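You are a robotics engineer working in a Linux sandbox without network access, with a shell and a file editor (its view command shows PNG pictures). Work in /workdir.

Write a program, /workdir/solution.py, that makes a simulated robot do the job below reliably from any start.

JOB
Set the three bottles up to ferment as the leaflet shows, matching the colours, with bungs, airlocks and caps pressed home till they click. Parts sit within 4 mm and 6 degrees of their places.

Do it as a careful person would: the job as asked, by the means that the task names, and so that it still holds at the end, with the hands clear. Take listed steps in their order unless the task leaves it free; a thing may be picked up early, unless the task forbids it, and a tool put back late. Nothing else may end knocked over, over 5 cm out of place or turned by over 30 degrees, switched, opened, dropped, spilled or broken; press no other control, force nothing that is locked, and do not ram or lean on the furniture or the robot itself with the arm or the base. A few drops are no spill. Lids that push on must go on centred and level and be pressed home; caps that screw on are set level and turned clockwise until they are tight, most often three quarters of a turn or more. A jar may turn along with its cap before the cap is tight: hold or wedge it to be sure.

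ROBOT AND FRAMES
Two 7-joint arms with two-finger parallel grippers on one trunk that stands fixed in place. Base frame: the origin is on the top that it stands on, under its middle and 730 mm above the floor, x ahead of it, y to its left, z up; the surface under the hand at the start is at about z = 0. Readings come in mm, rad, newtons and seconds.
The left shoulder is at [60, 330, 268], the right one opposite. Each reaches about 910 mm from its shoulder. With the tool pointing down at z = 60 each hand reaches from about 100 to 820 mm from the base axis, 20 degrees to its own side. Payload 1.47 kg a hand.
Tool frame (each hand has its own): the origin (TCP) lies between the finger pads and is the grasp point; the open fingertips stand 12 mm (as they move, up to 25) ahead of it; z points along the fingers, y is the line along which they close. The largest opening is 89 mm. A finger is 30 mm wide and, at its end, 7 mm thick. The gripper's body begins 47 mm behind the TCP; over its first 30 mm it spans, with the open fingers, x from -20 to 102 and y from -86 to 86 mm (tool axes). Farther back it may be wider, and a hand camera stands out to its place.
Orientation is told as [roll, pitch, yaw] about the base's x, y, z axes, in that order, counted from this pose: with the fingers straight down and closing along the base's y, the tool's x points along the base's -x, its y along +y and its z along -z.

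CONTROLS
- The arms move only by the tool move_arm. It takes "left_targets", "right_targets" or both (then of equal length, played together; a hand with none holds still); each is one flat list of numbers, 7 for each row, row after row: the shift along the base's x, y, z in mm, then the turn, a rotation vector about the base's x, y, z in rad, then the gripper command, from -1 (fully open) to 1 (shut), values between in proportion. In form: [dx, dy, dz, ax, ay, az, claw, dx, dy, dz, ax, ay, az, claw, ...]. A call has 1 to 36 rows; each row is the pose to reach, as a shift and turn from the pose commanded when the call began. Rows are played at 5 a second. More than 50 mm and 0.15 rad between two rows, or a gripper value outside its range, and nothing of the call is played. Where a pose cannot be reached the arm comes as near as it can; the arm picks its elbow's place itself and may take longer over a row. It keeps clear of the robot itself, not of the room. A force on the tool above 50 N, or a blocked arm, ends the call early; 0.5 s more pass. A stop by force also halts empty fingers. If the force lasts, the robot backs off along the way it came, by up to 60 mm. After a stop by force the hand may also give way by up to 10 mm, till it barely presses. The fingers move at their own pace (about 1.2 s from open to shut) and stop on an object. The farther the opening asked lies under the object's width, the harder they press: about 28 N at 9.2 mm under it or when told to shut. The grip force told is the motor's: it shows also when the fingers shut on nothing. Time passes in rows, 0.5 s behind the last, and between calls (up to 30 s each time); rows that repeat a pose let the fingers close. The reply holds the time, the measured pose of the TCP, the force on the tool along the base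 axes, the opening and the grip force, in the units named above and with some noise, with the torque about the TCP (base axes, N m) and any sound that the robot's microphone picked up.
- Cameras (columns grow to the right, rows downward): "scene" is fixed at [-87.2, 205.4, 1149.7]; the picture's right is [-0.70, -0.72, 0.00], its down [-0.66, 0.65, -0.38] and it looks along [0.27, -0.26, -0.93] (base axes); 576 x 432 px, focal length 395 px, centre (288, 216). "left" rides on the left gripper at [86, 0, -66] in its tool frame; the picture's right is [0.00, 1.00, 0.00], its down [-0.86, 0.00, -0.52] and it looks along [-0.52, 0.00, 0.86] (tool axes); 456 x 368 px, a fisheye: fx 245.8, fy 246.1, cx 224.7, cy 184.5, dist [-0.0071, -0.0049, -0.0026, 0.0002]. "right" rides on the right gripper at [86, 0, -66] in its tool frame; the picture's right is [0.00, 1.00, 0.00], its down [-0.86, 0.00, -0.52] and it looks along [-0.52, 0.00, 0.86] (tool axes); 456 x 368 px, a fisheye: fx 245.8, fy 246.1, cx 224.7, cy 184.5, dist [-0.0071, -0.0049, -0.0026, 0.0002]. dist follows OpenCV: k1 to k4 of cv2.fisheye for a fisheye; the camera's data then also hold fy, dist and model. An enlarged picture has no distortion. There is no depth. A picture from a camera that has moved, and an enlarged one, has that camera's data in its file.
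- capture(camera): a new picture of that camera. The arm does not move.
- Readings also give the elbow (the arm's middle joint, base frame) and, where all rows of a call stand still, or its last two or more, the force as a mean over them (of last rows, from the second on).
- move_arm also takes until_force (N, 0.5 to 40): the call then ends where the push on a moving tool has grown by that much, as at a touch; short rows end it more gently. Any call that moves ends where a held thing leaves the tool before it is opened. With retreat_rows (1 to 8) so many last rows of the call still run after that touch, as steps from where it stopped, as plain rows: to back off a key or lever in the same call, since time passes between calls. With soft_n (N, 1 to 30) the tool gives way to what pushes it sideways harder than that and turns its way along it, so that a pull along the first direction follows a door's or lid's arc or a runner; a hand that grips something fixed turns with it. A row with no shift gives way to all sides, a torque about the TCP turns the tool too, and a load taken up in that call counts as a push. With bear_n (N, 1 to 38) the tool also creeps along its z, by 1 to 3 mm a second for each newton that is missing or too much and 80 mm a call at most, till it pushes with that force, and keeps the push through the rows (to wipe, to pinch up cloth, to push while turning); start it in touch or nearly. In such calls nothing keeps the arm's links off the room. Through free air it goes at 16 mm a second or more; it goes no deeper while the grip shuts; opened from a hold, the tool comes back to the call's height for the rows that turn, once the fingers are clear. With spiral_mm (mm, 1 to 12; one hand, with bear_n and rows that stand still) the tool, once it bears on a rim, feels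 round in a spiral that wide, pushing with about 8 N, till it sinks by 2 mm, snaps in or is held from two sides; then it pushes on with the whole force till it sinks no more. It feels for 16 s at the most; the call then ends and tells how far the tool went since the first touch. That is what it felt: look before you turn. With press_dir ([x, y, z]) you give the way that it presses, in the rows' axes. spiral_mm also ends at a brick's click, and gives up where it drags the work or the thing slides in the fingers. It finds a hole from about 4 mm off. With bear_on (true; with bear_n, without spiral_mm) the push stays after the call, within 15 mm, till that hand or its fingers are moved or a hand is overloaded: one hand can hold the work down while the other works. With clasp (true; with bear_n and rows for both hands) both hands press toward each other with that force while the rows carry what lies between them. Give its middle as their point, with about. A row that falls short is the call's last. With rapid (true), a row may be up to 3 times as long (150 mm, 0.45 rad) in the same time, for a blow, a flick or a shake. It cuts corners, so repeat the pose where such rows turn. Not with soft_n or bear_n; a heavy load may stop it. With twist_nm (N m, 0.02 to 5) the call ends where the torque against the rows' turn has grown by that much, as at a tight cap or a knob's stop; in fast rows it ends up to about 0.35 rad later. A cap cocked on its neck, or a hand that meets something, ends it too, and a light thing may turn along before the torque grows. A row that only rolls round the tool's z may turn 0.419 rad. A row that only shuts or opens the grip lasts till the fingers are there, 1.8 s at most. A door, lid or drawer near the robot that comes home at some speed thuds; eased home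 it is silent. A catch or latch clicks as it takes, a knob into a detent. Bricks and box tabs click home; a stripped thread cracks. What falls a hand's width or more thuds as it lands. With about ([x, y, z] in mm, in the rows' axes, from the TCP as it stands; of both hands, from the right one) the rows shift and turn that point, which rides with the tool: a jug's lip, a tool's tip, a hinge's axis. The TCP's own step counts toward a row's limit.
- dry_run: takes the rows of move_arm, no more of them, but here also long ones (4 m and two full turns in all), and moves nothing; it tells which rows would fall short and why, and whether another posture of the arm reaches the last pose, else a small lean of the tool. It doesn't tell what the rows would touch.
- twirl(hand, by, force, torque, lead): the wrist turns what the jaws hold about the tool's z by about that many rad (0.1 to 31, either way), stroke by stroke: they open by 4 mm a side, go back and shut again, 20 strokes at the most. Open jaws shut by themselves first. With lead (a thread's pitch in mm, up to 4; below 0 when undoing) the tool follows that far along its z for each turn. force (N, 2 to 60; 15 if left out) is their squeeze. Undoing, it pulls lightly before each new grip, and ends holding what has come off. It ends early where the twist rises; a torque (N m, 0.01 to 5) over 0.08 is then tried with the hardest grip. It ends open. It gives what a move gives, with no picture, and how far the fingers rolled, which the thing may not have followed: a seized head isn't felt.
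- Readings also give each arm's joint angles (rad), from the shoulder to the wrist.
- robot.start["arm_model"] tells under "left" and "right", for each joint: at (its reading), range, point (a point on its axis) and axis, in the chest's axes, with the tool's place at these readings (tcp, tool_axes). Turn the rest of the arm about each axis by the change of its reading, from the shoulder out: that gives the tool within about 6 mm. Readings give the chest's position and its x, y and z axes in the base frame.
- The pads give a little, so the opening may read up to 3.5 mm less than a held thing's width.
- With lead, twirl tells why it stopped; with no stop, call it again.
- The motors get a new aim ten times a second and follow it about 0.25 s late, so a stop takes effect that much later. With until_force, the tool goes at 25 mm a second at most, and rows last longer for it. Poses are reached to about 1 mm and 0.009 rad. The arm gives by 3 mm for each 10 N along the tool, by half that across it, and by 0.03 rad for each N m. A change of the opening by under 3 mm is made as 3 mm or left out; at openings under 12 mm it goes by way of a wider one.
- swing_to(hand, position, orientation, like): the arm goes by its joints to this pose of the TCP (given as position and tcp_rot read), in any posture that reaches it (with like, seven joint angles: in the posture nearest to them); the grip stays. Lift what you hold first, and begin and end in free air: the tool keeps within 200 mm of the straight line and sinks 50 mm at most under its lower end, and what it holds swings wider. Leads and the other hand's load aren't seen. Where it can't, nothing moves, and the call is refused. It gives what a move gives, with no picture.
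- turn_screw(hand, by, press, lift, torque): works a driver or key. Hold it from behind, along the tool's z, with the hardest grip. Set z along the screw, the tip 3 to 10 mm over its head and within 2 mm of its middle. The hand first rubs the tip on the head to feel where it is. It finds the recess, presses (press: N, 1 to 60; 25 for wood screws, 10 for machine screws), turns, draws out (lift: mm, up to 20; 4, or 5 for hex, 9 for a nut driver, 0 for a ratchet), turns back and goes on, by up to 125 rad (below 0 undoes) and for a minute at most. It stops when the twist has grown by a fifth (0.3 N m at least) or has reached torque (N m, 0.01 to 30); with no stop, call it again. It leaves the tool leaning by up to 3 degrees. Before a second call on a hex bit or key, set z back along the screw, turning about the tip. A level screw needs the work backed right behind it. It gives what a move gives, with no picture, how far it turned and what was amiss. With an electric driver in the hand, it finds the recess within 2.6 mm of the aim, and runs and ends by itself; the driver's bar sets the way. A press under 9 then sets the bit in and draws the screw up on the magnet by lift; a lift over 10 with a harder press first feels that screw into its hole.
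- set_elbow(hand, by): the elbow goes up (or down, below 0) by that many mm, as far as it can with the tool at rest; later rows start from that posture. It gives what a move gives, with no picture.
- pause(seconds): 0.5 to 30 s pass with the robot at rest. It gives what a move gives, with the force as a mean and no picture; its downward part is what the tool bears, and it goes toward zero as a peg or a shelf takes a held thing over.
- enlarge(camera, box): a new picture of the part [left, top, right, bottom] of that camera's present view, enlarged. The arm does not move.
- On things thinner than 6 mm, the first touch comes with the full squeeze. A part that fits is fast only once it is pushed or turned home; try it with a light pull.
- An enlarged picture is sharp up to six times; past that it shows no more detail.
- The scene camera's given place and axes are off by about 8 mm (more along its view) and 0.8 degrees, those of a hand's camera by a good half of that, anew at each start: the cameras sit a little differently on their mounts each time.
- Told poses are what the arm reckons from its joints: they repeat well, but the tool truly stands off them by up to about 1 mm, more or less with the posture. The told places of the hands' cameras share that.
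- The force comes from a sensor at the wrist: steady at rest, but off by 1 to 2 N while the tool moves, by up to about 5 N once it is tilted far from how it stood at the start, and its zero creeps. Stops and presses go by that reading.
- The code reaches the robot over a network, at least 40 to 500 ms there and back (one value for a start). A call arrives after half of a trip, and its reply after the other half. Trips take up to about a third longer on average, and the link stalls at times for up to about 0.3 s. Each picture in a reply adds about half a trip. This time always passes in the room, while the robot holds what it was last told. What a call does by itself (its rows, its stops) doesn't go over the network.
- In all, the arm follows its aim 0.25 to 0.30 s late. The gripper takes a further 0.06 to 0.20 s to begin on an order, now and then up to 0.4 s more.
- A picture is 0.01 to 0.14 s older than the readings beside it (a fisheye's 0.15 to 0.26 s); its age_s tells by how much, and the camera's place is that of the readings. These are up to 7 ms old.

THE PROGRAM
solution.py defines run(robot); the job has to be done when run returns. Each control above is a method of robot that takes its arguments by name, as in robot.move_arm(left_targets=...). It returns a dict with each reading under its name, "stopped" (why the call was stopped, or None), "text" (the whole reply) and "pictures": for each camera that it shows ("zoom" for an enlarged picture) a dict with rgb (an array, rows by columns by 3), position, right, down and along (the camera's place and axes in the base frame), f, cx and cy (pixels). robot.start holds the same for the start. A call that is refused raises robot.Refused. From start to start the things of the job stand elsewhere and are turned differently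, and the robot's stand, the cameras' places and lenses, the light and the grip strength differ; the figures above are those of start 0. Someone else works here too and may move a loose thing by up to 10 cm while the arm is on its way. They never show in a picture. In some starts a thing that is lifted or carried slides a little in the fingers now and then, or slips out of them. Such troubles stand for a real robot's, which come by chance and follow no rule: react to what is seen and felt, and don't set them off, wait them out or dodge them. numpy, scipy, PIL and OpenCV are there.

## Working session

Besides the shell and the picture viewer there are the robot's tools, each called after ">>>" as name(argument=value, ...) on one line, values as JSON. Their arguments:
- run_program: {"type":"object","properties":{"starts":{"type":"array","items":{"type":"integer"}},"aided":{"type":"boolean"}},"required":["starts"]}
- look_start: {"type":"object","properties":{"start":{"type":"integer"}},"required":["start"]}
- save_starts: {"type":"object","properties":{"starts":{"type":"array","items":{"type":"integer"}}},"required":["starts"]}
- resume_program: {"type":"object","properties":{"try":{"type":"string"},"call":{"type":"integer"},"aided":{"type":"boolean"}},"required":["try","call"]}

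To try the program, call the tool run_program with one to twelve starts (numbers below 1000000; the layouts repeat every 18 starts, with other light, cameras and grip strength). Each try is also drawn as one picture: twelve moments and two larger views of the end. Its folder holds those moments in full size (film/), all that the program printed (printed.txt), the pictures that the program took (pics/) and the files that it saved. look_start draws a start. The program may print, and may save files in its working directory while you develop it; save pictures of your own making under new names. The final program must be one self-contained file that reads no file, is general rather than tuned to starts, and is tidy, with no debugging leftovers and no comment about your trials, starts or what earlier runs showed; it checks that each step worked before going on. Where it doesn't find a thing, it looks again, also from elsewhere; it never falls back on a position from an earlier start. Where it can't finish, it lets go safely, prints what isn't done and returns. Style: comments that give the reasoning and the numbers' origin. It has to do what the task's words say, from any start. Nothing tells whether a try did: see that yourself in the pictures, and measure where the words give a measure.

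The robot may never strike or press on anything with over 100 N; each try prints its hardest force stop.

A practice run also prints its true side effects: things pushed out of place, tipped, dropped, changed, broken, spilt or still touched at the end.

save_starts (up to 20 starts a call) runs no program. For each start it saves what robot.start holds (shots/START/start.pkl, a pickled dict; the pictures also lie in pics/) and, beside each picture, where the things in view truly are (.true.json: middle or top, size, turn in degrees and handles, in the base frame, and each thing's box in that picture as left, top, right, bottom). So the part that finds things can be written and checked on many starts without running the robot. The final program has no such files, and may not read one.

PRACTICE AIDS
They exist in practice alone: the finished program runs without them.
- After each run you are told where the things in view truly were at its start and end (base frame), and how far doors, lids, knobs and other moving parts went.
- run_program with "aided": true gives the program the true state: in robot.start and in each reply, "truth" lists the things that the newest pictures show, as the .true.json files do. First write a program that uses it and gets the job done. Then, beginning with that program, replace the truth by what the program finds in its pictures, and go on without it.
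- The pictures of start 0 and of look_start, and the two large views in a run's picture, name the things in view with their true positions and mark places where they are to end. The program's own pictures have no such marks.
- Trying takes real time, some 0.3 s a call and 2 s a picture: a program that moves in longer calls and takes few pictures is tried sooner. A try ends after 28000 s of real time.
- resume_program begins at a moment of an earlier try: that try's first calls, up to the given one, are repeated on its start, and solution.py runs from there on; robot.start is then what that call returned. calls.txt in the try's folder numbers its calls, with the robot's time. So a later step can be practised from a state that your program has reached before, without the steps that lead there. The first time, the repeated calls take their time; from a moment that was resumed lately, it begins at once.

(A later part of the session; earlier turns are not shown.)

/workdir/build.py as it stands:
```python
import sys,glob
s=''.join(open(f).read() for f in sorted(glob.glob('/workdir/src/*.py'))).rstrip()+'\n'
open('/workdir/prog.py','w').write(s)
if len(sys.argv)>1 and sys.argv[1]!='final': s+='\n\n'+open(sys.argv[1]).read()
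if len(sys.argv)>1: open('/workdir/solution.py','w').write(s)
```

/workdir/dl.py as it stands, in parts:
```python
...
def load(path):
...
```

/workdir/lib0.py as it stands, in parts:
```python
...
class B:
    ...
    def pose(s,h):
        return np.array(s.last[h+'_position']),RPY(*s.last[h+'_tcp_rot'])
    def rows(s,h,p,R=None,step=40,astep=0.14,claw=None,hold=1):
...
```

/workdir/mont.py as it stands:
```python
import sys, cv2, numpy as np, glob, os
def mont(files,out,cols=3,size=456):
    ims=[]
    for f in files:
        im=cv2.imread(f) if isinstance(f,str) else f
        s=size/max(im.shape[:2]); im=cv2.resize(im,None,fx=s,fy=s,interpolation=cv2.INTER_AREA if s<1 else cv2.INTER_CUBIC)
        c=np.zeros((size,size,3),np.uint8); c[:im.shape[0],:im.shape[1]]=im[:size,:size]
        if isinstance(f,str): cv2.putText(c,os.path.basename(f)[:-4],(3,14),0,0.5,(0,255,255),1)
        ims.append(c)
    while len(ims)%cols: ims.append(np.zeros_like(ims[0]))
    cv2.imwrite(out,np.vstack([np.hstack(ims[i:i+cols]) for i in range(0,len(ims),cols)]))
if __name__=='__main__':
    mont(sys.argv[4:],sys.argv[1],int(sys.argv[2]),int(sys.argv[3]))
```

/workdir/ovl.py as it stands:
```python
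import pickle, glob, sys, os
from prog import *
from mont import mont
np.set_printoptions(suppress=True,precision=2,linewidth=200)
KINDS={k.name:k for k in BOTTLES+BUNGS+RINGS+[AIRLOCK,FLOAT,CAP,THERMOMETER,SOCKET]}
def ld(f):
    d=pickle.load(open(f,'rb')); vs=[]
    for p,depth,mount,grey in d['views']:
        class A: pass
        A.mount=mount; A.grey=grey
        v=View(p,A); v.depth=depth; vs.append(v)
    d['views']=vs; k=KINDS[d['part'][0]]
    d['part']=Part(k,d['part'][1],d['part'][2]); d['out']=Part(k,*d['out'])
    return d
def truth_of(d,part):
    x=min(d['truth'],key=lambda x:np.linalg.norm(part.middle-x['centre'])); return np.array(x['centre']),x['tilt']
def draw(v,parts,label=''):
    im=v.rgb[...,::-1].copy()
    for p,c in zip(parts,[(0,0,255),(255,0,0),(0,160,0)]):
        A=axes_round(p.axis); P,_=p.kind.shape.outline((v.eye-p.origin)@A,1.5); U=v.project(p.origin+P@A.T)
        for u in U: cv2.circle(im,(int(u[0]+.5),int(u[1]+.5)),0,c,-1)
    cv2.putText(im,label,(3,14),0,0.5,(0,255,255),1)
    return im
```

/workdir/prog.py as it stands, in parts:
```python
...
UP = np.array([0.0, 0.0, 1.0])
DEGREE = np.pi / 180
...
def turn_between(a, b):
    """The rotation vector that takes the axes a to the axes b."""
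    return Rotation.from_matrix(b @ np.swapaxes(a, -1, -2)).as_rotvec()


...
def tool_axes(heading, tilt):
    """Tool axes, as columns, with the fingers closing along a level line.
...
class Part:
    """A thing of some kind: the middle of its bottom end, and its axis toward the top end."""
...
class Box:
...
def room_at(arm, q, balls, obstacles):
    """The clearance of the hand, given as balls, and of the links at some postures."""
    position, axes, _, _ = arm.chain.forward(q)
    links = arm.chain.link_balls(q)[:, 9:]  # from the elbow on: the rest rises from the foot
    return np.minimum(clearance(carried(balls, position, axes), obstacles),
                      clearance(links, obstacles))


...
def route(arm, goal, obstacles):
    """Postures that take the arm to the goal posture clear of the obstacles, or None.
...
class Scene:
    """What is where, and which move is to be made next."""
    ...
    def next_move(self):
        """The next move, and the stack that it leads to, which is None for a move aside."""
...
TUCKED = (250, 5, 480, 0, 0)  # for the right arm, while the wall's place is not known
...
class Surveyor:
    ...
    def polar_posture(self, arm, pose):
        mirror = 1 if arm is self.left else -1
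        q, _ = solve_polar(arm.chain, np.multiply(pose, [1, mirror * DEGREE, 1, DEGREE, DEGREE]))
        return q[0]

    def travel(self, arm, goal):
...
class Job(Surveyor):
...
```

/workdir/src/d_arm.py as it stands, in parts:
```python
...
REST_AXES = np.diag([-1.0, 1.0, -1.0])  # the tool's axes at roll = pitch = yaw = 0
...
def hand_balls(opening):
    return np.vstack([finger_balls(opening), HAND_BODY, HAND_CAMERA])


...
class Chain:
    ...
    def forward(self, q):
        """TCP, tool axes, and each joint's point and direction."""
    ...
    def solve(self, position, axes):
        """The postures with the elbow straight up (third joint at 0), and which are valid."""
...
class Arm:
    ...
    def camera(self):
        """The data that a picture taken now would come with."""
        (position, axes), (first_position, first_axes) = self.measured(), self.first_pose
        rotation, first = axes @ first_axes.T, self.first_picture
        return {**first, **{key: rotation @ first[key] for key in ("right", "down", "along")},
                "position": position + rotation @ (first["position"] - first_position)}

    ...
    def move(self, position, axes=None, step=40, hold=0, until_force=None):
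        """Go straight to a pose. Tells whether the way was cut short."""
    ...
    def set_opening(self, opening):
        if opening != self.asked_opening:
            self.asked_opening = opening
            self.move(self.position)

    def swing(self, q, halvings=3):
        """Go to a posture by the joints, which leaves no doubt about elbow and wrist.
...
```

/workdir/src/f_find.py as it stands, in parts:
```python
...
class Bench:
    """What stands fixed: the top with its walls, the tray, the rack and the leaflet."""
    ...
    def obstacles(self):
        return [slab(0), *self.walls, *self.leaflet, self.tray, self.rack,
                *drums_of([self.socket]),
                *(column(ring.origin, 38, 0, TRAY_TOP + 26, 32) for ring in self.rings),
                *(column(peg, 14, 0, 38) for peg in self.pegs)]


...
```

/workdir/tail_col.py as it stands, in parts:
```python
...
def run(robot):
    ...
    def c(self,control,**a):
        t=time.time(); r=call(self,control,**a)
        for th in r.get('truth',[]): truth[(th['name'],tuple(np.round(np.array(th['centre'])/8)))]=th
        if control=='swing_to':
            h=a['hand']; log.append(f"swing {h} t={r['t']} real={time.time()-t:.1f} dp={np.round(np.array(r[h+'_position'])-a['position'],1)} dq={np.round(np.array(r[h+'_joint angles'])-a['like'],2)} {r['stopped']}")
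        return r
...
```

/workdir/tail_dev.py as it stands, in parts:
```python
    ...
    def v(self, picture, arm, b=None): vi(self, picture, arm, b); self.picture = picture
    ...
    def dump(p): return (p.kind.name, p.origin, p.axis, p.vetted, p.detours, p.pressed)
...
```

```bash
cd /workdir/runs/018_start0; grep -n "END\|MISHAP\|REFUS\|passed its limit" log.txt | cut -c1-250; grep "== next_move" log.txt | cut -c1-220; grep END ../018_start1/log.txt
```

```text
507:[429] REFUSED swing_to swing_to was refused: it found no way there; nothing moved
508:[430] R swing to [278.8  96.7 200.1] t=669.8 at [319.6  60.8 230.7] w=43.5 g=0.0 F=[4.6, -8.5, 1.9] STOP stopped (right hand): the force on the tool passed its limit at 106 N (the readings are from after the stop);  
509:[430] MISHAP in fetch the right arm was stopped on its way
559:[491] MISHAP in fetch the float is not in the fingers
762:[663] REFUSED swing_to swing_to was refused: it found no way there; nothing moved
764:[665] REFUSED swing_to swing_to was refused: it found no way there; nothing moved
765:[666] REFUSED swing_to swing_to was refused: it found no way there; nothing moved
767:[668] REFUSED swing_to swing_to was refused: it found no way there; nothing moved
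769:[670] REFUSED swing_to swing_to was refused: it found no way there; nothing moved
770:[671] REFUSED swing_to swing_to was refused: it found no way there; nothing moved
772:[673] REFUSED swing_to swing_to was refused: it found no way there; nothing moved
774:[675] REFUSED swing_to swing_to was refused: it found no way there; nothing moved
775:[676] REFUSED swing_to swing_to was refused: it found no way there; nothing moved
776:[677] REFUSED swing_to swing_to was refused: it found no way there; nothing moved
777:[678] REFUSED swing_to swing_to was refused: it found no way there; nothing moved
779:[680] REFUSED swing_to swing_to was refused: it found no way there; nothing moved
781:[682] REFUSED swing_to swing_to was refused: it found no way there; nothing moved
783:[684] REFUSED swing_to swing_to was refused: it found no way there; nothing moved
785:[686] REFUSED swing_to swing_to was refused: it found no way there; nothing moved
786:[687] REFUSED swing_to swing_to was refused: it found no way there; nothing moved
787:[688] REFUSED swing_to swing_to was refused: it found no way there; nothing moved
789:[690] REFUSED swing_to swing_to was refused: it found no way there; nothing moved
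791:[692] REFUSED swing_to swing_to was refused: it found no way there; nothing moved
792:[693] REFUSED swing_to swing_to was refused: it found no way there; nothing moved
794:[695] REFUSED swing_to swing_to was refused: it found no way there; nothing moved
802:[701] MISHAP in fetch the fingers met something beside the cap
806:[704] MISHAP in survey the left arm has no clear way
807:[704] MISHAP in survey the left arm has no clear way
808:[704] MISHAP in survey the left arm has no clear way
809:[704] MISHAP in survey the left arm has no clear way
810:[704] MISHAP in survey the left arm has no clear way
811:[704] MISHAP in survey the left arm has no clear way
812:[704] END real 1198
[109] == next_move 11s left airlock [ 380.4 -204.9   33.5] -> None [595.  30.  16.] cost 4.7 head/tilt [array([-138.,    0.]), array([34.,  0.])] contact 69 hc 2.0
[131] == next_move 5s left airlock [ 301.8 -111.5   33.9] -> None [170. -45.  16.] cost 2.3 head/tilt [array([-175.,    0.]), array([-60.,   0.])] contact 60 hc 0.0
[147] == next_move 1s left plum bottle [512.4 118.   76.1] -> 0 [340.4  55.3  93. ] cost 1.7 head/tilt [array([0., 0.]), array([-45.,   0.])] contact 141 hc 0.0
[166] == next_move 0s left cider bottle [562.2 345.7  75.9] -> 1 [340.3 -50.3  93. ] cost 1.7 head/tilt [array([0., 0.]), array([-60.,   0.])] contact 141 hc 0.0
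[186] == next_move 0s right gooseberry bottle [220.  167.9  75.5] -> 2 [ 340.  -155.9   93. ] cost 1.9 head/tilt [array([60.,  0.]), array([0., 0.])] contact 141 hc 0.0
[212] == next_move 1s right yellow bung [200.1  75.4  14.9] -> 1 [340.4 -49.8 170. ] cost 2.5 head/tilt [array([30.,  0.]), array([0., 0.])] contact 22 hc 0.0
[240] == next_move 1s right green bung [467.   31.1  14.4] -> 2 [ 339.6 -156.   170. ] cost 2.5 head/tilt [array([30.,  0.]), array([0., 0.])] contact 22 hc 0.0
[265] == next_move 0s right purple bung [293.3 288.2  14.7] -> 0 [340.3  55.2 170. ] cost 4.3 head/tilt [array([75., 15.]), array([45., 15.])] contact 22 hc 0.0
[293] == next_move 3s right airlock [ 243.3 -475.7   16.3] -> 1 [339.5 -51.4 201.5] cost 9.0 head/tilt [array([-105.,   45.]), array([-30., -45.])] contact 60 hc 0.0
[324] == next_move 12s left airlock [597.   27.   15.9] -> 0 [339.4  53.6 201.5] cost 11.0 head/tilt [array([33., 45.]), array([ 60., -45.])] contact 50 hc 0.5
[334] == next_move 16s left airlock [170.2 -45.6  16.6] -> 0 [339.4  53.6 201.5] cost 11.6 head/tilt [array([-60., -30.]), array([15., 60.])] contact 60 hc 0.0
[363] == next_move 4s right airlock [596.9  26.2  16.1] -> 2 [ 340.2 -155.5  201.5] cost 12.1 head/tilt [array([34., 30.]), array([-30., -60.])] contact 60 hc 0.0
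[396] == next_move 10s left float [427.6 -26.   22.9] -> 0 [340.1  53.8 227.5] cost 4.8 head/tilt [array([60.,  0.]), array([0., 0.])] contact 42 hc 0.0
[421] == next_move 7s right float [132.6 186.1  23.1] -> 2 [ 340.5 -155.9  227.5] cost 6.2 head/tilt [array([105.,  15.]), array([75., 15.])] contact 42 hc 1.5
[482] == next_move 8s right float [132.1 185.5  23.4] -> 1 [339.6 -51.3 227.5] cost 6.1 head/tilt [array([-60., -15.]), array([ 75., -15.])] contact 42 hc 1.5
[543] == next_move 6s right float [ 275.2 -286.5   23.6] -> 2 [ 340.5 -155.9  227.5] cost 6.9 head/tilt [array([ 15., -15.]), array([ 15., -15.])] contact 42 hc 1.5
[566] == next_move 32s left cap [ 69.3 -61.7   7.8] -> None [170.  -45.    7.5] cost 8.1 head/tilt [array([-30., -30.]), array([ 60., -30.])] contact 8 hc 2.5
[587] == next_move 28s left cap [169.4 -44.8   7.8] -> None [170.  -45.    7.5] cost 1.8 head/tilt [array([15.,  0.]), array([15.,  0.])] contact 8 hc 0.0
[602] == next_move 30s left cap [170.4 -45.    7.3] -> None [170.  -45.    7.5] cost 1.6 head/tilt [array([15.,  0.]), array([15.,  0.])] contact 8 hc 0.0
[617] == next_move 34s left cap [ 186.1 -169.7    6.9] -> None [ 170.  -170.     7.5] cost 3.8 head/tilt [array([45.,  0.]), array([45.,  0.])] contact 8 hc 1.0
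[632] == next_move 31s left cap [ 169.9 -170.     6.6] -> None [ 170.  -170.     7.5] cost 4.4 head/tilt [array([45.,  0.]), array([45.,  0.])] contact 8 hc 1.0
[647] == next_move 30s left cap [ 169.9 -170.4    6.6] -> None [ 170.  -170.     7.5] cost 4.4 head/tilt [array([45.,  0.]), array([45.,  0.])] contact 8 hc 1.0
[662] == next_move 29s left cap [  85.1 -237.     7.1] -> None [ 195.  -270.     7.5] cost 10.8 head/tilt [array([-135.,   45.]), array([-75.,  45.])] contact 8 hc 2.5
[658] END real 835
```

View /workdir/runs/018_start0/film.png

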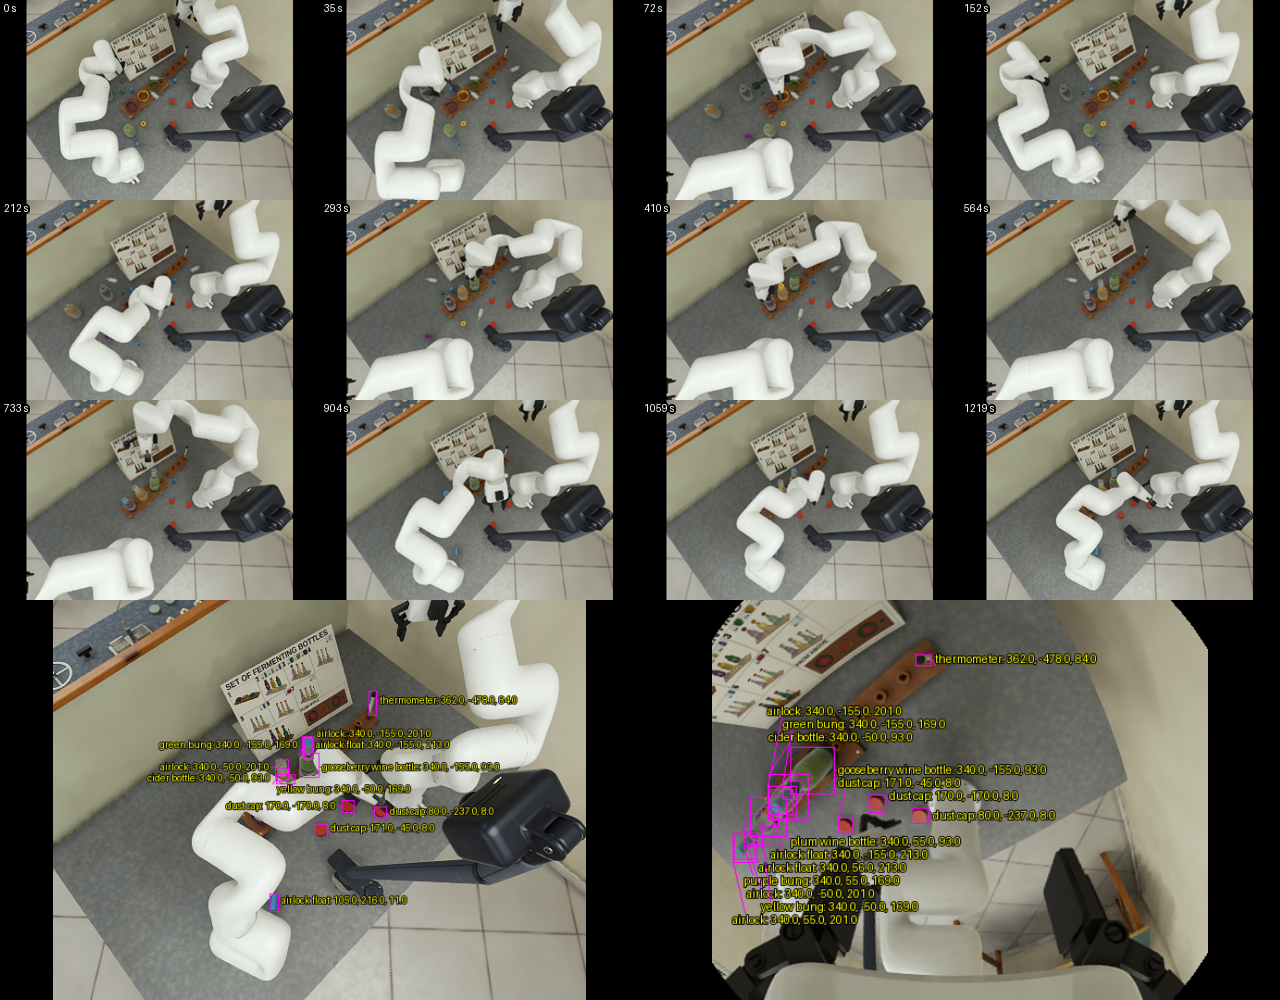

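```bash
cd /workdir/runs/018_start0 && show(){ awk -F'[][]' -v a=$1 -v b=$2 '$2>=a && $2<=b' log.txt | sed 's/STOP stopped in row \([0-9]*\) ([a-z]* hand): the force on the tool changed.*/TOUCH\1/' | cut -c1-200; }; show 421 434; echo; show 482 493; echo; show 662 704 | grep -v REFUSED | cut -c1-150
```

```text
[421]   FIT check_placed float sup 0.53 d=[ 0.8 -0.6 -0.9] dang=0.0 o=[340.9  53.9 188.1] tilt=0.0 | vs airlock float [-0.1  0.9 -1.4] tilt 0
[421] == next_move 7s right float [132.6 186.1  23.1] -> 2 [ 340.5 -155.9  227.5] cost 6.2 head/tilt [array([105.,  15.]), array([75., 15.])] contact 42 hc 1.5
[422] R move [0. 0. 0.] rot 0.0 uf=None t=657.3 at [ 265.2 -472.4  479.5] w=30.9 g=0.0 F=[-0.1, 0.3, 0.3]  
[423] L swing to [410.3 270.9 381.5] t=659.7 at [410.3 270.5 381.3] w=30.3 g=0.0 F=[-0.2, 0.2, -0.2]  
[424] L swing to [347.5 465.2 415.7] t=661.2 at [347.3 464.6 415.7] w=30.3 g=0.1 F=[-0.5, 0.1, -0.2]  
[425] L swing to [200.3 572.5 450. ] t=662.7 at [199.9 572.1 449.9] w=30.3 g=0.2 F=[-0.4, 0.2, -0.4]  
[426] R swing to [ 265.4 -472.3  540. ] t=664.4 at [ 265.  -471.7  540. ] w=30.9 g=0.2 F=[-0.2, 0.5, 0.7]  
[427] R swing to [ 397.6 -305.8  401.7] t=666.8 at [ 397.8 -306.7  402.4] w=30.9 g=0.2 F=[0.0, 0.1, 0.5]  
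[428] R swing to [372.8 -39.2 263.4] t=668.5 at [372.9 -39.1 265.7] w=31.2 g=0.1 F=[0.6, -0.4, 4.6]  
[429] REFUSED swing_to swing_to was refused: it found no way there; nothing moved
[430] R swing to [278.8  96.7 200.1] t=669.8 at [319.6  60.8 230.7] w=43.5 g=0.0 F=[4.6, -8.5, 1.9] STOP stopped (right hand): the force on the tool passed its limit at 106 N (the readings are from af
[430] MISHAP in fetch the right arm was stopped on its way
[431] L move [0. 0. 0.] rot 0.0 uf=None t=672.5 at [200.1 571.4 449.8] w=88.5 g=0.0 F=[-0.4, 0.3, -0.1]  
[432] R move [0. 0. 0.] rot 0.0 uf=None t=674.9 at [319.8  61.1 231.4] w=88.8 g=0.0 F=[-0.2, 0.4, 0.7]  
[433] R swing to [ 413.6 -263.3  355.5] t=676.6 at [ 413.7 -265.2  355.7] w=88.8 g=0.0 F=[-0.2, 0.3, 0.5]  
[434] R swing to [ 264.9 -473.4  480. ] t=679.1 at [ 265.2 -473.1  480.3] w=88.8 g=0.2 F=[-0.1, 0.6, 0.6]  

[482] == survey 48s float[132.1 185.5  23.4]/0 float[ 274.  -286.3   23.7]/0 cap[ 185.  -168.9    7.4]/0 cap[  84.  -236.9    7.4]/0 cap[ 68.3 -61.7   7.2]/0 thermometer[ 358.2 -481.    83.4]/0 mounts
[482] == next_move 8s right float [132.1 185.5  23.4] -> 1 [339.6 -51.3 227.5] cost 6.1 head/tilt [array([-60., -15.]), array([ 75., -15.])] contact 42 hc 1.5
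[483] R move [0. 0. 0.] rot 0.0 uf=None t=752.4 at [231.2  20.2 370. ] w=30.3 g=0.1 F=[-0.3, 0.4, 0.5]  
[484] R swing to [135.2 180.2 125.1] t=756.2 at [134.8 179.6 125.3] w=30.3 g=0.0 F=[0.0, 0.3, 0.7]  
[485] R move [0. 0. 0.] rot 0.0 uf=None t=757.1 at [134.8 179.7 125.5] w=30.3 g=0.0 F=[0.0, 0.2, 0.6]  
[486]   FIT review float sup 0.93 d=[ 0.2 -0.6 -0.1] dang=0.0 o=[132.3 184.9  -0.2] tilt=0.0 | vs airlock float [ 0.3 -1.1 -0.7] tilt 0
[487] R move [  0.1  -0.4 -40.3] rot 0.0 uf=None t=759.5 at [134.9 179.7  84.6] w=30.3 g=0.1 F=[-0.3, 0.4, 0.7]  
[488]   FIT fetch float sup 0.95 d=[-0.   0.1 -0.2] dang=0.0 o=[132.3 185.   -0.4] tilt=0.0 | vs airlock float [ 0.3 -1.  -0.9] tilt 0
[489] R move [ -0.    0.1 -21. ] rot 0.0 uf=6 t=761.1 at [135.4 180.   64. ] w=30.3 g=0.1 F=[0.0, 0.3, 0.7]  
[490] R move [0. 0. 0.] rot 0.0 uf=None t=762.6 at [135.3 180.   64.1] w=21.6 g=23.1 F=[-0.2, 0.2, 0.7]  
[491] R move [ 0.   0.  61.3] rot 0.0 uf=None t=763.9 at [135.2 179.8 125. ] w=12.3 g=0.0 F=[-0.2, 0.5, 0.4] STOP stopped in row 5 (right hand): the held thing left the tool; the commanded pose is now
[491] MISHAP in fetch the float is not in the fingers
[492] R move [0. 0. 0.] rot 0.0 uf=None t=765.8 at [135.2 180.  125. ] w=88.8 g=0.1 F=[-0.2, 0.4, 0.5]  
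[493] R swing to [373.3 -40.2 263.1] t=768.2 at [373.7 -40.3 263.5] w=88.8 g=0.0 F=[-0.3, 0.3, 0.7]  

[662] L move [ 0.   0.  70.5] rot 0.0 uf=None t=1160.3 at [ 176.  -164.1   97. ] w=48.0 g=0.0 F=[-0.2, 0.1, 0.0]  
[662] == set_down 8s None
[662] == next_move 29s left cap [  85.1 -237.     7.1] -> None [ 195.  -270.     7.5] cost 10.8 head/tilt [array([-135.,   45.]), array([-75.,  45.])]
[664] L swing to [ 112.8 -191.9  104.2] t=1193.1 at [ 112.9 -191.5  104.4] w=48.0 g=0.1 F=[-0.2, 0.1, 0.1]  
[667] L swing to [ 103.6 -200.8  109.1] t=1194.7 at [ 103.4 -201.3  109.6] w=48.0 g=0.1 F=[-0.4, 0.1, -0.2]  
[669] L move [-6.6 -9.6  5.3] rot 23.4 uf=None t=1196.2 at [  99.2 -207.4  112.7] w=48.0 g=0.0 F=[-0.3, 0.0, 0.0]  
[672] L move [-2.9 -7.3  3.8] rot 19.6 uf=None t=1197.3 at [  99.2 -207.3  112.7] w=48.0 g=0.1 F=[-0.3, 0.0, 0.1]  
[674] L move [ -2.  -12.    7.8] rot 26.9 uf=None t=1198.2 at [  99.2 -207.3  112.7] w=48.0 g=0.0 F=[-0.2, 0.0, 0.1]  
[679] L move [  5.7  20.1 -12.4] rot 46.8 uf=None t=1200.6 at [ 104.4 -187.6  100.9] w=48.0 g=0.0 F=[-0.3, 0.0, -0.1]  
[681] L move [-1.5 -2.6  1.4] rot 6.7 uf=None t=1201.5 at [ 103.1 -189.9  101.8] w=48.0 g=0.1 F=[-0.2, -0.2, 0.0]  
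[683] L swing to [  94.9 -207.3  111.1] t=1203.2 at [  94.9 -207.5  111.8] w=48.0 g=0.0 F=[-0.2, 0.1, 0.0]  
[685] L move [ -0.8 -10.5   7.2] rot 32.8 uf=None t=1204.4 at [  95.5 -209.9  113.2] w=48.0 g=0.0 F=[-0.2, 0.0, -0.1]  
[689] L move [-0.2  2.2 -1.5] rot 11.5 uf=None t=1205.7 at [  95.2 -207.9  111.8] w=48.0 g=0.0 F=[-0.4, 0.0, -0.2]  
[691] L move [-1.4 -5.2  3.2] rot 12.8 uf=None t=1206.8 at [  93.3 -212.1  114.6] w=48.0 g=0.1 F=[-0.2, 0.2, -0.2]  
[694] L move [-1.1 -1.4  0.7] rot 1.0 uf=None t=1207.8 at [  92.2 -214.3  115.6] w=48.0 g=0.0 F=[-0.3, -0.1, 0.0]  
[696] L move [ 0.8 -7.8  5.5] rot 25.4 uf=None t=1208.8 at [  92.1 -214.3  115.5] w=48.0 g=0.1 F=[-0.3, 0.0, 0.0]  
[697] L move [0. 0. 0.] rot 0.0 uf=None t=1209.6 at [  92.1 -214.3  115.5] w=48.0 g=0.1 F=[-0.3, -0.1, 0.0]  
[698]   FIT review cap sup 0.75 d=[ 0.3  1.7 -0.1] dang=0.0 o=[  85.4 -235.3   -0.5] tilt=0.0 | vs dust cap [ 0.4  1.7 -1. ] tilt 0
[698]   FIT review cap sup 0.97 d=[ 0.9  2.6 -0. ] dang=0.0 o=[ 170.7 -168.    -0.7] tilt=0.1 | vs dust cap [ 0.7  2.  -1.2] tilt 0
[699] L move [  0.3   1.6 -73.6] rot 0.0 uf=None t=1211.4 at [  92.7 -211.9   41.8] w=48.0 g=0.2 F=[-0.3, 0.1, 0.0]  
[700]   FIT fetch cap sup 0.52 d=[-0.1  0.  -0.1] dang=0.0 o=[  85.4 -235.2   -0.6] tilt=0.0 | vs dust cap [ 2.4  1.8 -1.1] tilt 0
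[701] L move [ -0.1   0.  -23.9] rot 0.0 uf=6 t=1212.9 at [  93.5 -213.2   35.9] w=48.0 g=0.0 F=[-1.0, 0.4, 1.5] TOUCH1
[701] MISHAP in fetch the fingers met something beside the cap
[702] L move [ 0.   0.  90.2] rot 0.0 uf=None t=1214.4 at [  92.2 -212.   114.4] w=48.0 g=0.0 F=[-0.1, 0.1, -0.1]  
[703] L move [0. 0. 0.] rot 0.0 uf=None t=1216.0 at [  92.1 -212.1  114.5] w=88.5 g=0.1 F=[-0.1, 0.1, -0.2]  
[704] R move [0. 0. 0.] rot 0.0 uf=None t=1218.7 at [ 264.9 -473.8  479.5] w=88.8 g=0.1 F=[-0.1, 0.3, 0.6]  
[704] MISHAP in survey the left arm has no clear way
[704] MISHAP in survey the left arm has no clear way
[704] MISHAP in survey the left arm has no clear way
[704] MISHAP in survey the left arm has no clear way
[704] MISHAP in survey the left arm has no clear way
[704] MISHAP in survey the left arm has no clear way
[704] END real 1198
```

```bash
cd /workdir && grep -c REFUS runs/018_start1/log.txt; cat > stl.py <<'EOF'
import pickle
from ovl import *
def state(run,n):
    D=pickle.load(open(f'/workdir/runs/{run}/st/{n:03d}.pkl','rb')); S=pickle.load(open(f'/workdir/runs/{run}/st/start.pkl','rb'))
    class R: start=S; Refused=Exception
    s=Job(R); s.link.readings.update(D['readings']); un=lambda t:Part(KINDS[t[0]],*t[1:])
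    for a,d in zip(s.arms,D['arms']): a.__dict__.update(d)
    b=Bench([un(t) for t in D['rings']],[a.chain.foot for a in s.arms]); b.socket=un(D['socket']); b.pegs=D['pegs']; b.rack,*b.leaflet=[Box(*x) for x in D['boxes']]
    s.scene=Scene(s.arms,b); s.scene.loose=[un(t) for t in D['loose']]; s.scene.stacks=[[un(t) for t in st] for st in D['stacks']]
    return s
def put(arm,q):
    p,A=(a[0] for a in arm.chain.forward(q[None])[:2]); r=arm.link.readings
    r[arm.name+'_joint angles']=q; r[arm.name+'_position']=p; r[arm.name+'_tcp_rot']=Rotation.from_matrix(A@REST_AXES).as_euler('xyz'); arm.position,arm.axes=p,A
def worst(arm,q,balls,obs,n=3):
    r=[room_at(arm,np.atleast_2d(q),balls,[o]).min() for o in obs]
    return [(round(r[i],1),type(obs[i]).__name__,obs[i].centre.round()) for i in np.argsort(r)[:n]]
EOF
cat > t10.py <<'EOF'
from stl import *
s=state('018_start0',421); m,i=s.scene.next_move(); put(s.left,s.left.parked); a=m.arm; a.asked_opening=31; a.link.readings['right_width']=31
obs=s.obstacles(a); b=hand_balls(31)
print(worst(a,a.posture,b,obs)); print(worst(a,m.pick.posture,b,obs))
st=route(a,m.pick.posture,obs); print(st); print(a.chain.forward(st)[0])
for x,y in zip([a.posture,*st],st): print(worst(a,np.linspace(x,y,20),b,obs))
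s=state('018_start0',566)
for p in s.scene.loose: print(p.kind.name,p.middle,p.axis)
EOF
OMP_NUM_THREADS=1 python3 t10.py
```

```text
1
[(np.float64(30.0), 'Box', array([  -0.,   -0., -500.])), (np.float64(30.0), 'Box', array([1240.,  -50.,    0.])), (np.float64(30.0), 'Box', array([  340., -1420.,     0.]))]
[(np.float64(-17.2), 'Ball', array([134., 288., 268.])), (np.float64(0.2), 'Ball', array([ 97., 309., 268.])), (np.float64(11.3), 'Ball', array([105., 237., 361.]))]
[[-0.61 -0.48  0.    1.54 -0.    2.08 -0.  ]
 [ 0.06 -0.51  0.    2.04  0.01  1.53 -0.14]
 [ 0.73 -0.29  0.    2.28  0.06  0.98 -0.32]
 [ 1.4   0.16  0.    2.25  0.22  0.51 -0.61]]
[[ 264.81 -472.75  540.  ]
 [ 397.51 -306.45  401.71]
 [ 372.97  -39.53  263.42]
 [ 134.11  180.32  125.13]]
[(np.float64(30.0), 'Box', array([  -0.,   -0., -500.])), (np.float64(30.0), 'Box', array([1240.,  -50.,    0.])), (np.float64(30.0), 'Box', array([  340., -1420.,     0.]))]
[(np.float64(30.0), 'Box', array([  -0.,   -0., -500.])), (np.float64(30.0), 'Box', array([1240.,  -50.,    0.])), (np.float64(30.0), 'Box', array([  340., -1420.,     0.]))]
[(np.float64(-0.1), 'Drum', array([340., -51., 212.])), (np.float64(30.0), 'Box', array([  -0.,   -0., -500.])), (np.float64(30.0), 'Box', array([  340., -1420.,     0.]))]
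[(np.float64(-20.6), 'Drum', array([340.,  55., 212.])), (np.float64(-20.5), 'Ball', array([134., 288., 268.])), (np.float64(-17.6), 'Drum', array([340.,  55., 212.]))]
float [106.16 216.11  10.9 ] [-0.66  0.75 -0.  ]
cap [ 69.26 -61.7    7.79] [ 0. -0.  1.]
cap [  84.88 -236.34    7.6 ] [-0.  0.  1.]
cap [ 186.04 -168.86    7.21] [-0.  0.  1.]
thermometer [ 359.88 -479.41   83.36] [0. 0. 1.]
```

```bash
cd /workdir && cat > tail_dry.py <<'EOF'
import pickle
def run(robot):
    j = Job(robot); out = []
    for arm in j.arms: arm.move(arm.position + UP * max(0, 380 - arm.position[2]))
    j.travel(j.right, j.polar_posture(j.right, TUCKED)); j.right.swing(j.right.parked)
    a = j.left
    def probe(name, start, end, heading, tilt, opening=48):
        A = tool_axes(heading * DEGREE, tilt * DEGREE); start, end = np.array(start, float), np.array(end, float)
        tw = turn_between(a.axes, A); rows = []
        for p in np.linspace(start, end, 36): rows += [*(p - a.position), *tw, 1 - 2 * opening / 89]
        try: r = robot.dry_run(left_targets=[float(v) for v in rows])
        except robot.Refused as e: r = dict(text='REF ' + str(e))
        out.append((name, start, end, heading, tilt, opening, {k: v for k, v in r.items() if k != 'pictures'}, a.posture, j.right.posture))
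    a.set_opening(48)
    a.swing(a.chain.solve(np.array([[200, -100, 200.]]), tool_axes([-60 * DEGREE], [0]))[0][0])
    for z in (30, 110):
        for h, t in ((45, 0), (0, 0), (-45, 0), (-100, 0), (-150, 0), (-100, 30), (-100, 45), (45, -20), (45, -40)):
            probe('rfoot', (105, -125, z), (75, -262, z), h, t)
    for h, t in ((0, 0), (-45, 0), (-90, 0), (0, -20), (-150, 0), (-150, 30)):
        probe('mast', (200, 0, 30), (20, 0, 30), h, t)
    a.swing(a.chain.solve(np.array([[300, 200, 250.]]), tool_axes([-30 * DEGREE], [0]))[0][0])
    for z in (30, 110):
        for h, t in ((-60, 0), (0, 0), (30, 0), (-60, -20), (-60, 20)):
            probe('own', (185, 115, z), (95, 270, z), h, t)
    a.swing(a.chain.solve(np.array([[350, 330, 250.]]), tool_axes([0 * DEGREE], [0]))[0][0])
    pickle.dump((out, dict(robot.start)), open('dry.pkl', 'wb'))
EOF
python3 build.py tail_dry.py
```

```text
(no output)
```

>>> run_program(starts=[1], aided=true)

```text
start 1: the program ran to its end; ended at 19 s after 42 calls; force stops 0; side effects: none; picture: runs/019_start1/film.png
truly, at the start (base frame, mm): plum wine bottle middle [359.0, 355.0, 75.0], turned 2.0 degrees; airlock float middle [142.0, 115.0, 24.0], turned -32.0 degrees; cider bottle middle [582.0, 205.0, 75.0], turned 68.0 degrees; airlock float middle [321.0, 97.0, 24.0], turned 76.0 degrees; gooseberry wine bottle middle [341.0, 526.0, 75.0], turned 56.0 degrees; airlock float middle [501.0, 160.0, 24.0], turned 153.0 degrees; thermometer middle [381.0, -341.0, 84.0], turned -94.0 degrees; purple bung middle [239.0, 404.0, 15.0], turned 14.0 degrees; airlock middle [436.0, -378.0, 16.0], turned -30.0 degrees; dust cap middle [482.0, -135.0, 8.0], turned -4.0 degrees; yellow bung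 middle [279.0, -86.0, 15.0], turned -29.0 degrees; airlock middle [453.0, -113.0, 16.0], turned 139.0 degrees; dust cap middle [224.0, -228.0, 8.0], turned -120.0 degrees; green bung middle [588.0, 396.0, 15.0], turned 164.0 degrees; airlock middle [187.0, -5.0, 16.0], turned -34.0 degrees; dust cap middle [208.0, -331.0, 8.0], turned -79.0 degrees
truly, at the end (base frame, mm): plum wine bottle middle [359.0, 355.0, 75.0], turned 2.0 degrees; airlock float middle [142.0, 115.0, 24.0], turned -32.0 degrees; cider bottle middle [582.0, 205.0, 75.0], turned 68.0 degrees; airlock float middle [321.0, 97.0, 24.0], turned 76.0 degrees; gooseberry wine bottle middle [341.0, 526.0, 75.0], turned 56.0 degrees; airlock float middle [501.0, 160.0, 24.0], turned 153.0 degrees; thermometer middle [381.0, -341.0, 84.0], turned -94.0 degrees; purple bung middle [239.0, 404.0, 15.0], turned 14.0 degrees; airlock middle [436.0, -378.0, 16.0], turned -30.0 degrees; dust cap middle [482.0, -135.0, 8.0], turned -4.0 degrees; yellow bung middle [279.0, -86.0, 15.0], turned -29.0 degrees; airlock middle [453.0, -113.0, 16.0], turned 139.0 degrees; dust cap middle [224.0, -228.0, 8.0], turned -120.0 degrees; green bung middle [588.0, 396.0, 15.0], turned 164.0 degrees; airlock middle [187.0, -5.0, 16.0], turned -34.0 degrees; dust cap middle [208.0, -331.0, 8.0], turned -79.0 degrees
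```

```bash
cd /workdir && python3 - <<'EOF'
import pickle
o,S=pickle.load(open('runs/019_start1/dry.pkl','rb'))
print({k:(v if k!='text' else v[:700]) for k,v in o[3][6].items()})
for x in o: print(x[0],x[1][2],x[3],x[4],x[6]['text'][:170].replace('\n',' '))
EOF
```

```text
{'stopped': None, 'text': 'left hand would fall short: row 9, 10, 11, 12, 13, 14, 15, 16, 17, 18, 19, 20, 21, 22, 23, 24, 25, 26, 27, 28, 29, 30, 31, 32, 33, 34, 35, 36 (row 9: the arm would meet the other arm; short by 4.0 mm and 0.0 rad; no clear posture reaches the last pose from here)', 'left hand would fall short': 'row 9, 10, 11, 12, 13, 14, 15, 16, 17, 18, 19, 20, 21, 22, 23, 24, 25, 26, 27, 28, 29, 30, 31, 32, 33, 34, 35, 36 (row 9: the arm would meet the other arm; short by 4.0 mm and 0.0 rad; no clear posture reaches the last pose from here)', 'truth': [{'name': 'plum wine bottle', 'centre': [359.0, 355.0, 75.0], 'size': [62.0, 62.0, 150.0], 'yaw': 2.0, 'tilt': 0, 'foot_top_z': [0.0, 150.0]}, {'name': 'airlock float', 'centre': [142.0, 115.0, 24.0], 'size': [22.0, 22.0, 47.0], 'yaw': -32.0, 'tilt': 0, 'foot_top_z': [0.0, 47.0]}, {'name': 'cider bottle', 'centre': [582.0, 205.0, 75.0], 'size': [62.0, 62.0, 150.0], 'yaw': 68.0, 'tilt': 0, 'foot_top_z': [0.0, 150.0]}, {'name': 'airlock float', 'centre': [321.0, 97.0, 24.0], 'size': [22.0, 22.0, 47.0], 'yaw': 76.0, 'tilt': 0, 'foot_top_z': [0.0, 47.0]}, {'name': 'gooseberry wine bottle', 'centre': [341.0, 526.0, 75.0], 'size': [62.0, 62.0, 150.0], 'yaw': 56.0, 'tilt': 0, 'foot_top_z': [0.0, 150.0]}, {'name': 'airlock float', 'centre': [501.0, 160.0, 24.0], 'size': [22.0, 22.0, 47.0], 'yaw': 153.0, 'tilt': 0, 'foot_top_z': [0.0, 47.0]}, {'name': 'thermometer', 'centre': [381.0, -341.0, 84.0], 'size': [14.0, 14.0, 143.0], 'yaw': -94.0, 'tilt':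 0, 'foot_top_z': [12.0, 155.0]}, {'name': 'purple bung', 'centre': [239.0, 404.0, 15.0], 'size': [38.0, 38.0, 30.0], 'yaw': 14.0, 'tilt': 0, 'foot_top_z': [0.0, 30.0]}, {'name': 'airlock', 'centre': [436.0, -378.0, 16.0], 'size': [32.0, 32.0, 77.0], 'yaw': -30.0, 'tilt': 90, 'foot_top_z': [-7.0, 38.0]}, {'name': 'dust cap', 'centre': [482.0, -135.0, 8.0], 'size': [39.0, 39.0, 15.0], 'yaw': -4.0, 'tilt': 0, 'foot_top_z': [0.0, 15.0]}, {'name': 'yellow bung', 'centre': [279.0, -86.0, 15.0], 'size': [34.0, 34.0, 30.0], 'yaw': -29.0, 'tilt': 0, 'foot_top_z': [0.0, 30.0]}, {'name': 'airlock', 'centre': [453.0, -113.0, 16.0], 'size': [32.0, 32.0, 77.0], 'yaw': 139.0, 'tilt': 90, 'foot_top_z': [-7.0, 38.0]}, {'name': 'dust cap', 'centre': [224.0, -228.0, 8.0], 'size': [39.0, 39.0, 15.0], 'yaw': -120.0, 'tilt': 0, 'foot_top_z': [0.0, 15.0]}, {'name': 'green bung', 'centre': [588.0, 396.0, 15.0], 'size': [30.0, 30.0, 30.0], 'yaw': 164.0, 'tilt': 0, 'foot_top_z': [0.0, 30.0]}, {'name': 'airlock', 'centre': [187.0, -5.0, 16.0], 'size': [32.0, 32.0, 77.0], 'yaw': -34.0, 'tilt': 91, 'foot_top_z': [-5.0, 37.0]}, {'name': 'dust cap', 'centre': [208.0, -331.0, 8.0], 'size': [39.0, 39.0, 15.0], 'yaw': -79.0, 'tilt': 0, 'foot_top_z': [0.0, 15.0]}]}
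rfoot 30.0 45 0 left hand would fall short: row 9, 10, 11, 12, 13, 14, 15, 16, 17, 18, 19, 20, 21, 22, 23, 24, 25, 26, 27, 28, 29, 30, 31, 32, 33, 34, 35, 36 (row 9: the arm would meet t
rfoot 30.0 0 0 left hand would fall short: row 9, 10, 11, 12, 13, 14, 15, 16, 17, 18, 19, 20, 21, 22, 23, 24, 25, 26, 27, 28, 29, 30, 31, 32, 33, 34, 35, 36 (row 9: the arm would meet t
rfoot 30.0 -45 0 left hand would fall short: row 9, 10, 11, 12, 13, 14, 15, 16, 17, 18, 19, 20, 21, 22, 23, 24, 25, 26, 27, 28, 29, 30, 31, 32, 33, 34, 35, 36 (row 9: the arm would meet t
rfoot 30.0 -100 0 left hand would fall short: row 9, 10, 11, 12, 13, 14, 15, 16, 17, 18, 19, 20, 21, 22, 23, 24, 25, 26, 27, 28, 29, 30, 31, 32, 33, 34, 35, 36 (row 9: the arm would meet t
rfoot 30.0 -150 0 left hand would fall short: row 9, 10, 11, 12, 13, 14, 15, 16, 17, 18, 19, 20, 21, 22, 23, 24, 25, 26, 27, 28, 29, 30, 31, 32, 33, 34, 35, 36 (row 9: the arm would meet t
rfoot 30.0 -100 30 left hand would fall short: row 26, 27, 28, 29, 30, 31, 32, 33, 34, 35, 36 (row 26: the arm would meet the robot's body; short by 5.0 mm and 0.0 rad; no clear posture rea
rfoot 30.0 -100 45 left hand would fall short: row 33, 34, 35, 36 (row 33: the arm would meet the robot's body; short by 6.0 mm and 0.0 rad; no clear posture reaches the last pose from here
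rfoot 30.0 45 -20 left hand would fall short: row 29, 30, 31, 32, 33, 34, 35, 36 (row 29: the arm would meet the other arm; short by 5.0 mm and 0.0 rad; no clear posture reaches the last p
rfoot 30.0 45 -40 left hand would fall short: row 29, 30, 31, 32, 33, 34, 35, 36 (row 29: the arm would meet the robot's body; short by 4.0 mm and 0.0 rad; no clear posture reaches the las
rfoot 110.0 45 0 left hand would fall short: row 9, 10, 11, 12, 13, 14, 15, 16, 17, 18, 19, 20, 21, 22, 23, 24, 25, 26, 27, 28, 29, 30, 31, 32, 33, 34, 35, 36 (row 9: the arm would meet t
rfoot 110.0 0 0 left hand would fall short: row 7, 8, 9, 10, 11, 12, 13, 14, 15, 16, 17, 18, 19, 20, 21, 22, 23, 24, 25, 26, 27, 28, 29, 30, 31, 32, 33, 34, 35, 36 (row 7: the arm would 
rfoot 110.0 -45 0 left hand would fall short: row 9, 10, 11, 12, 13, 14, 15, 16, 17, 18, 19, 20, 21, 22, 23, 24, 25, 26, 27, 28, 29, 30, 31, 32, 33, 34, 35, 36 (row 9: the arm would meet t
rfoot 110.0 -100 0 left hand would fall short: row 9, 10, 11, 12, 13, 14, 15, 16, 17, 18, 19, 20, 21, 22, 23, 24, 25, 26, 27, 28, 29, 30, 31, 32, 33, 34, 35, 36 (row 9: the arm would meet t
rfoot 110.0 -150 0 left hand would fall short: row 1, 2, 3, 4, 5, 6, 7, 8, 9, 10, 11, 12, 13, 14, 15, 16, 17, 18, 19, 20, 21, 22, 23, 24, 25, 26, 27, 28, 29, 30, 31, 32, 33, 34, 35, 36 (row
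rfoot 110.0 -100 30 left hand would fall short: row 11, 12, 13, 14, 15, 16, 17, 18, 19, 20, 21, 22, 23, 24, 25, 26, 27, 28, 29, 30, 31, 32, 33, 34, 35, 36 (row 11: the arm would meet the oth
rfoot 110.0 -100 45 left hand would fall short: row 19, 20, 21, 22, 23, 24, 25, 26, 27, 28, 29, 30, 31, 32, 33, 34, 35, 36 (row 19: the arm would meet the other arm; short by 4.0 mm and 0.0 
rfoot 110.0 45 -20 left hand would fall short: row 20, 21, 22, 23, 24, 25, 26, 27, 28, 29, 30, 31, 32, 33, 34, 35, 36 (row 20: the arm would meet the other arm; short by 5.0 mm and 0.0 rad;
rfoot 110.0 45 -40 left hand would fall short: row 28, 29, 30, 31, 32, 33, 34, 35, 36 (row 28: the arm would meet the other arm; short by 3.0 mm and 0.0 rad; no clear posture reaches the la
mast 30.0 0 0 left hand would fall short: row 27, 28, 29, 30, 31, 32, 33, 34, 35, 36 (row 27: the arm would meet the robot's body; short by 6.0 mm and 0.0 rad; no clear posture reaches
mast 30.0 -45 0 left hand would fall short: row 24, 25, 26, 27, 28, 29, 30, 31, 32, 33, 34, 35, 36 (row 24: the arm would meet the robot's body; short by 6.0 mm and 0.0 rad; no clear pos
mast 30.0 -90 0 left hand would fall short: row 20, 21, 22, 23, 24, 25, 26, 27, 28, 29, 30, 31, 32, 33, 34, 35, 36 (row 20: the arm would meet the robot's body; short by 4.0 mm and 0.0 r
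mast 30.0 0 -20 left hand would fall short: row 28, 29, 30, 31, 32, 33, 34, 35, 36 (row 28: the arm would meet the robot's body; short by 4.0 mm and 0.0 rad; no clear posture reaches the
mast 30.0 -150 0 left hand would fall short: row 26, 27, 28, 29, 30, 31, 32, 33, 34, 35, 36 (row 26: the arm would meet the robot's body; short by 8.0 mm and 0.0 rad; no clear posture rea
mast 30.0 -150 30 left hand would fall short: row 25, 26, 27, 28, 29, 30, 31, 32, 33, 34, 35, 36 (row 25: the arm would meet the robot's body; short by 5.0 mm and 0.0 rad; no clear posture
own 30.0 -60 0 left hand would fall short: row 16, 17, 18, 19, 20, 21, 22, 23, 24, 25, 26, 27, 28, 29, 30, 31, 32, 33, 34, 35, 36 (row 16: the arm would meet the robot's body; short by 
own 30.0 0 0 left hand would fall short: row 16, 17, 18, 19, 20, 21, 22, 23, 24, 25, 26, 27, 28, 29, 30, 31, 32, 33, 34, 35, 36 (row 16: the arm would meet the robot's body; short by 
own 30.0 30 0 left hand would fall short: row 16, 17, 18, 19, 20, 21, 22, 23, 24, 25, 26, 27, 28, 29, 30, 31, 32, 33, 34, 35, 36 (row 16: the arm would meet the robot's body; short by 
own 30.0 -60 -20 left hand would fall short: row 33, 34, 35, 36 (row 33: the arm would meet the robot's body; short by 5.0 mm and 0.0 rad; no clear posture reaches the last pose from here
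own 30.0 -60 20 left hand would fall short: row 13, 14, 15, 16, 17, 18, 19, 20, 21, 22, 23, 24, 25, 26, 27, 28, 29, 30, 31, 32, 33, 34, 35, 36 (row 13: the arm would meet the robot's bod
own 110.0 -60 0 left hand would fall short: row 25, 26, 27, 28, 29, 30, 31, 32, 33, 34, 35, 36 (row 25: joint 2, 4 at its end (1 is at the shoulder); short by 4.0 mm and 0.0 rad; no clea
own 110.0 0 0 left hand would fall short: row 25, 26, 27, 28, 29, 30, 31, 32, 33, 34, 35, 36 (row 25: joint 2, 4 at its end (1 is at the shoulder); short by 4.0 mm and 0.0 rad; no clea
own 110.0 30 0 left hand would fall short: row 24, 25, 26, 27, 28, 29, 30, 31, 32, 33, 34, 35, 36 (row 24: the arm would meet the robot's body; short by 6.0 mm and 0.0 rad; no clear pos
own 110.0 -60 -20 left hand would fall short: row 33, 34, 35, 36 (row 33: the arm would meet the robot's body; short by 6.0 mm and 0.0 rad; no clear posture reaches the last pose from here
own 110.0 -60 20 left hand would fall short: row 4, 5, 6, 7, 8, 9, 10, 11, 12, 13, 14, 15, 16, 17, 18, 19, 20, 21, 22, 23, 24, 25, 26, 27, 28, 29, 30, 31, 32, 33, 34, 35, 36 (row 4: joint
```

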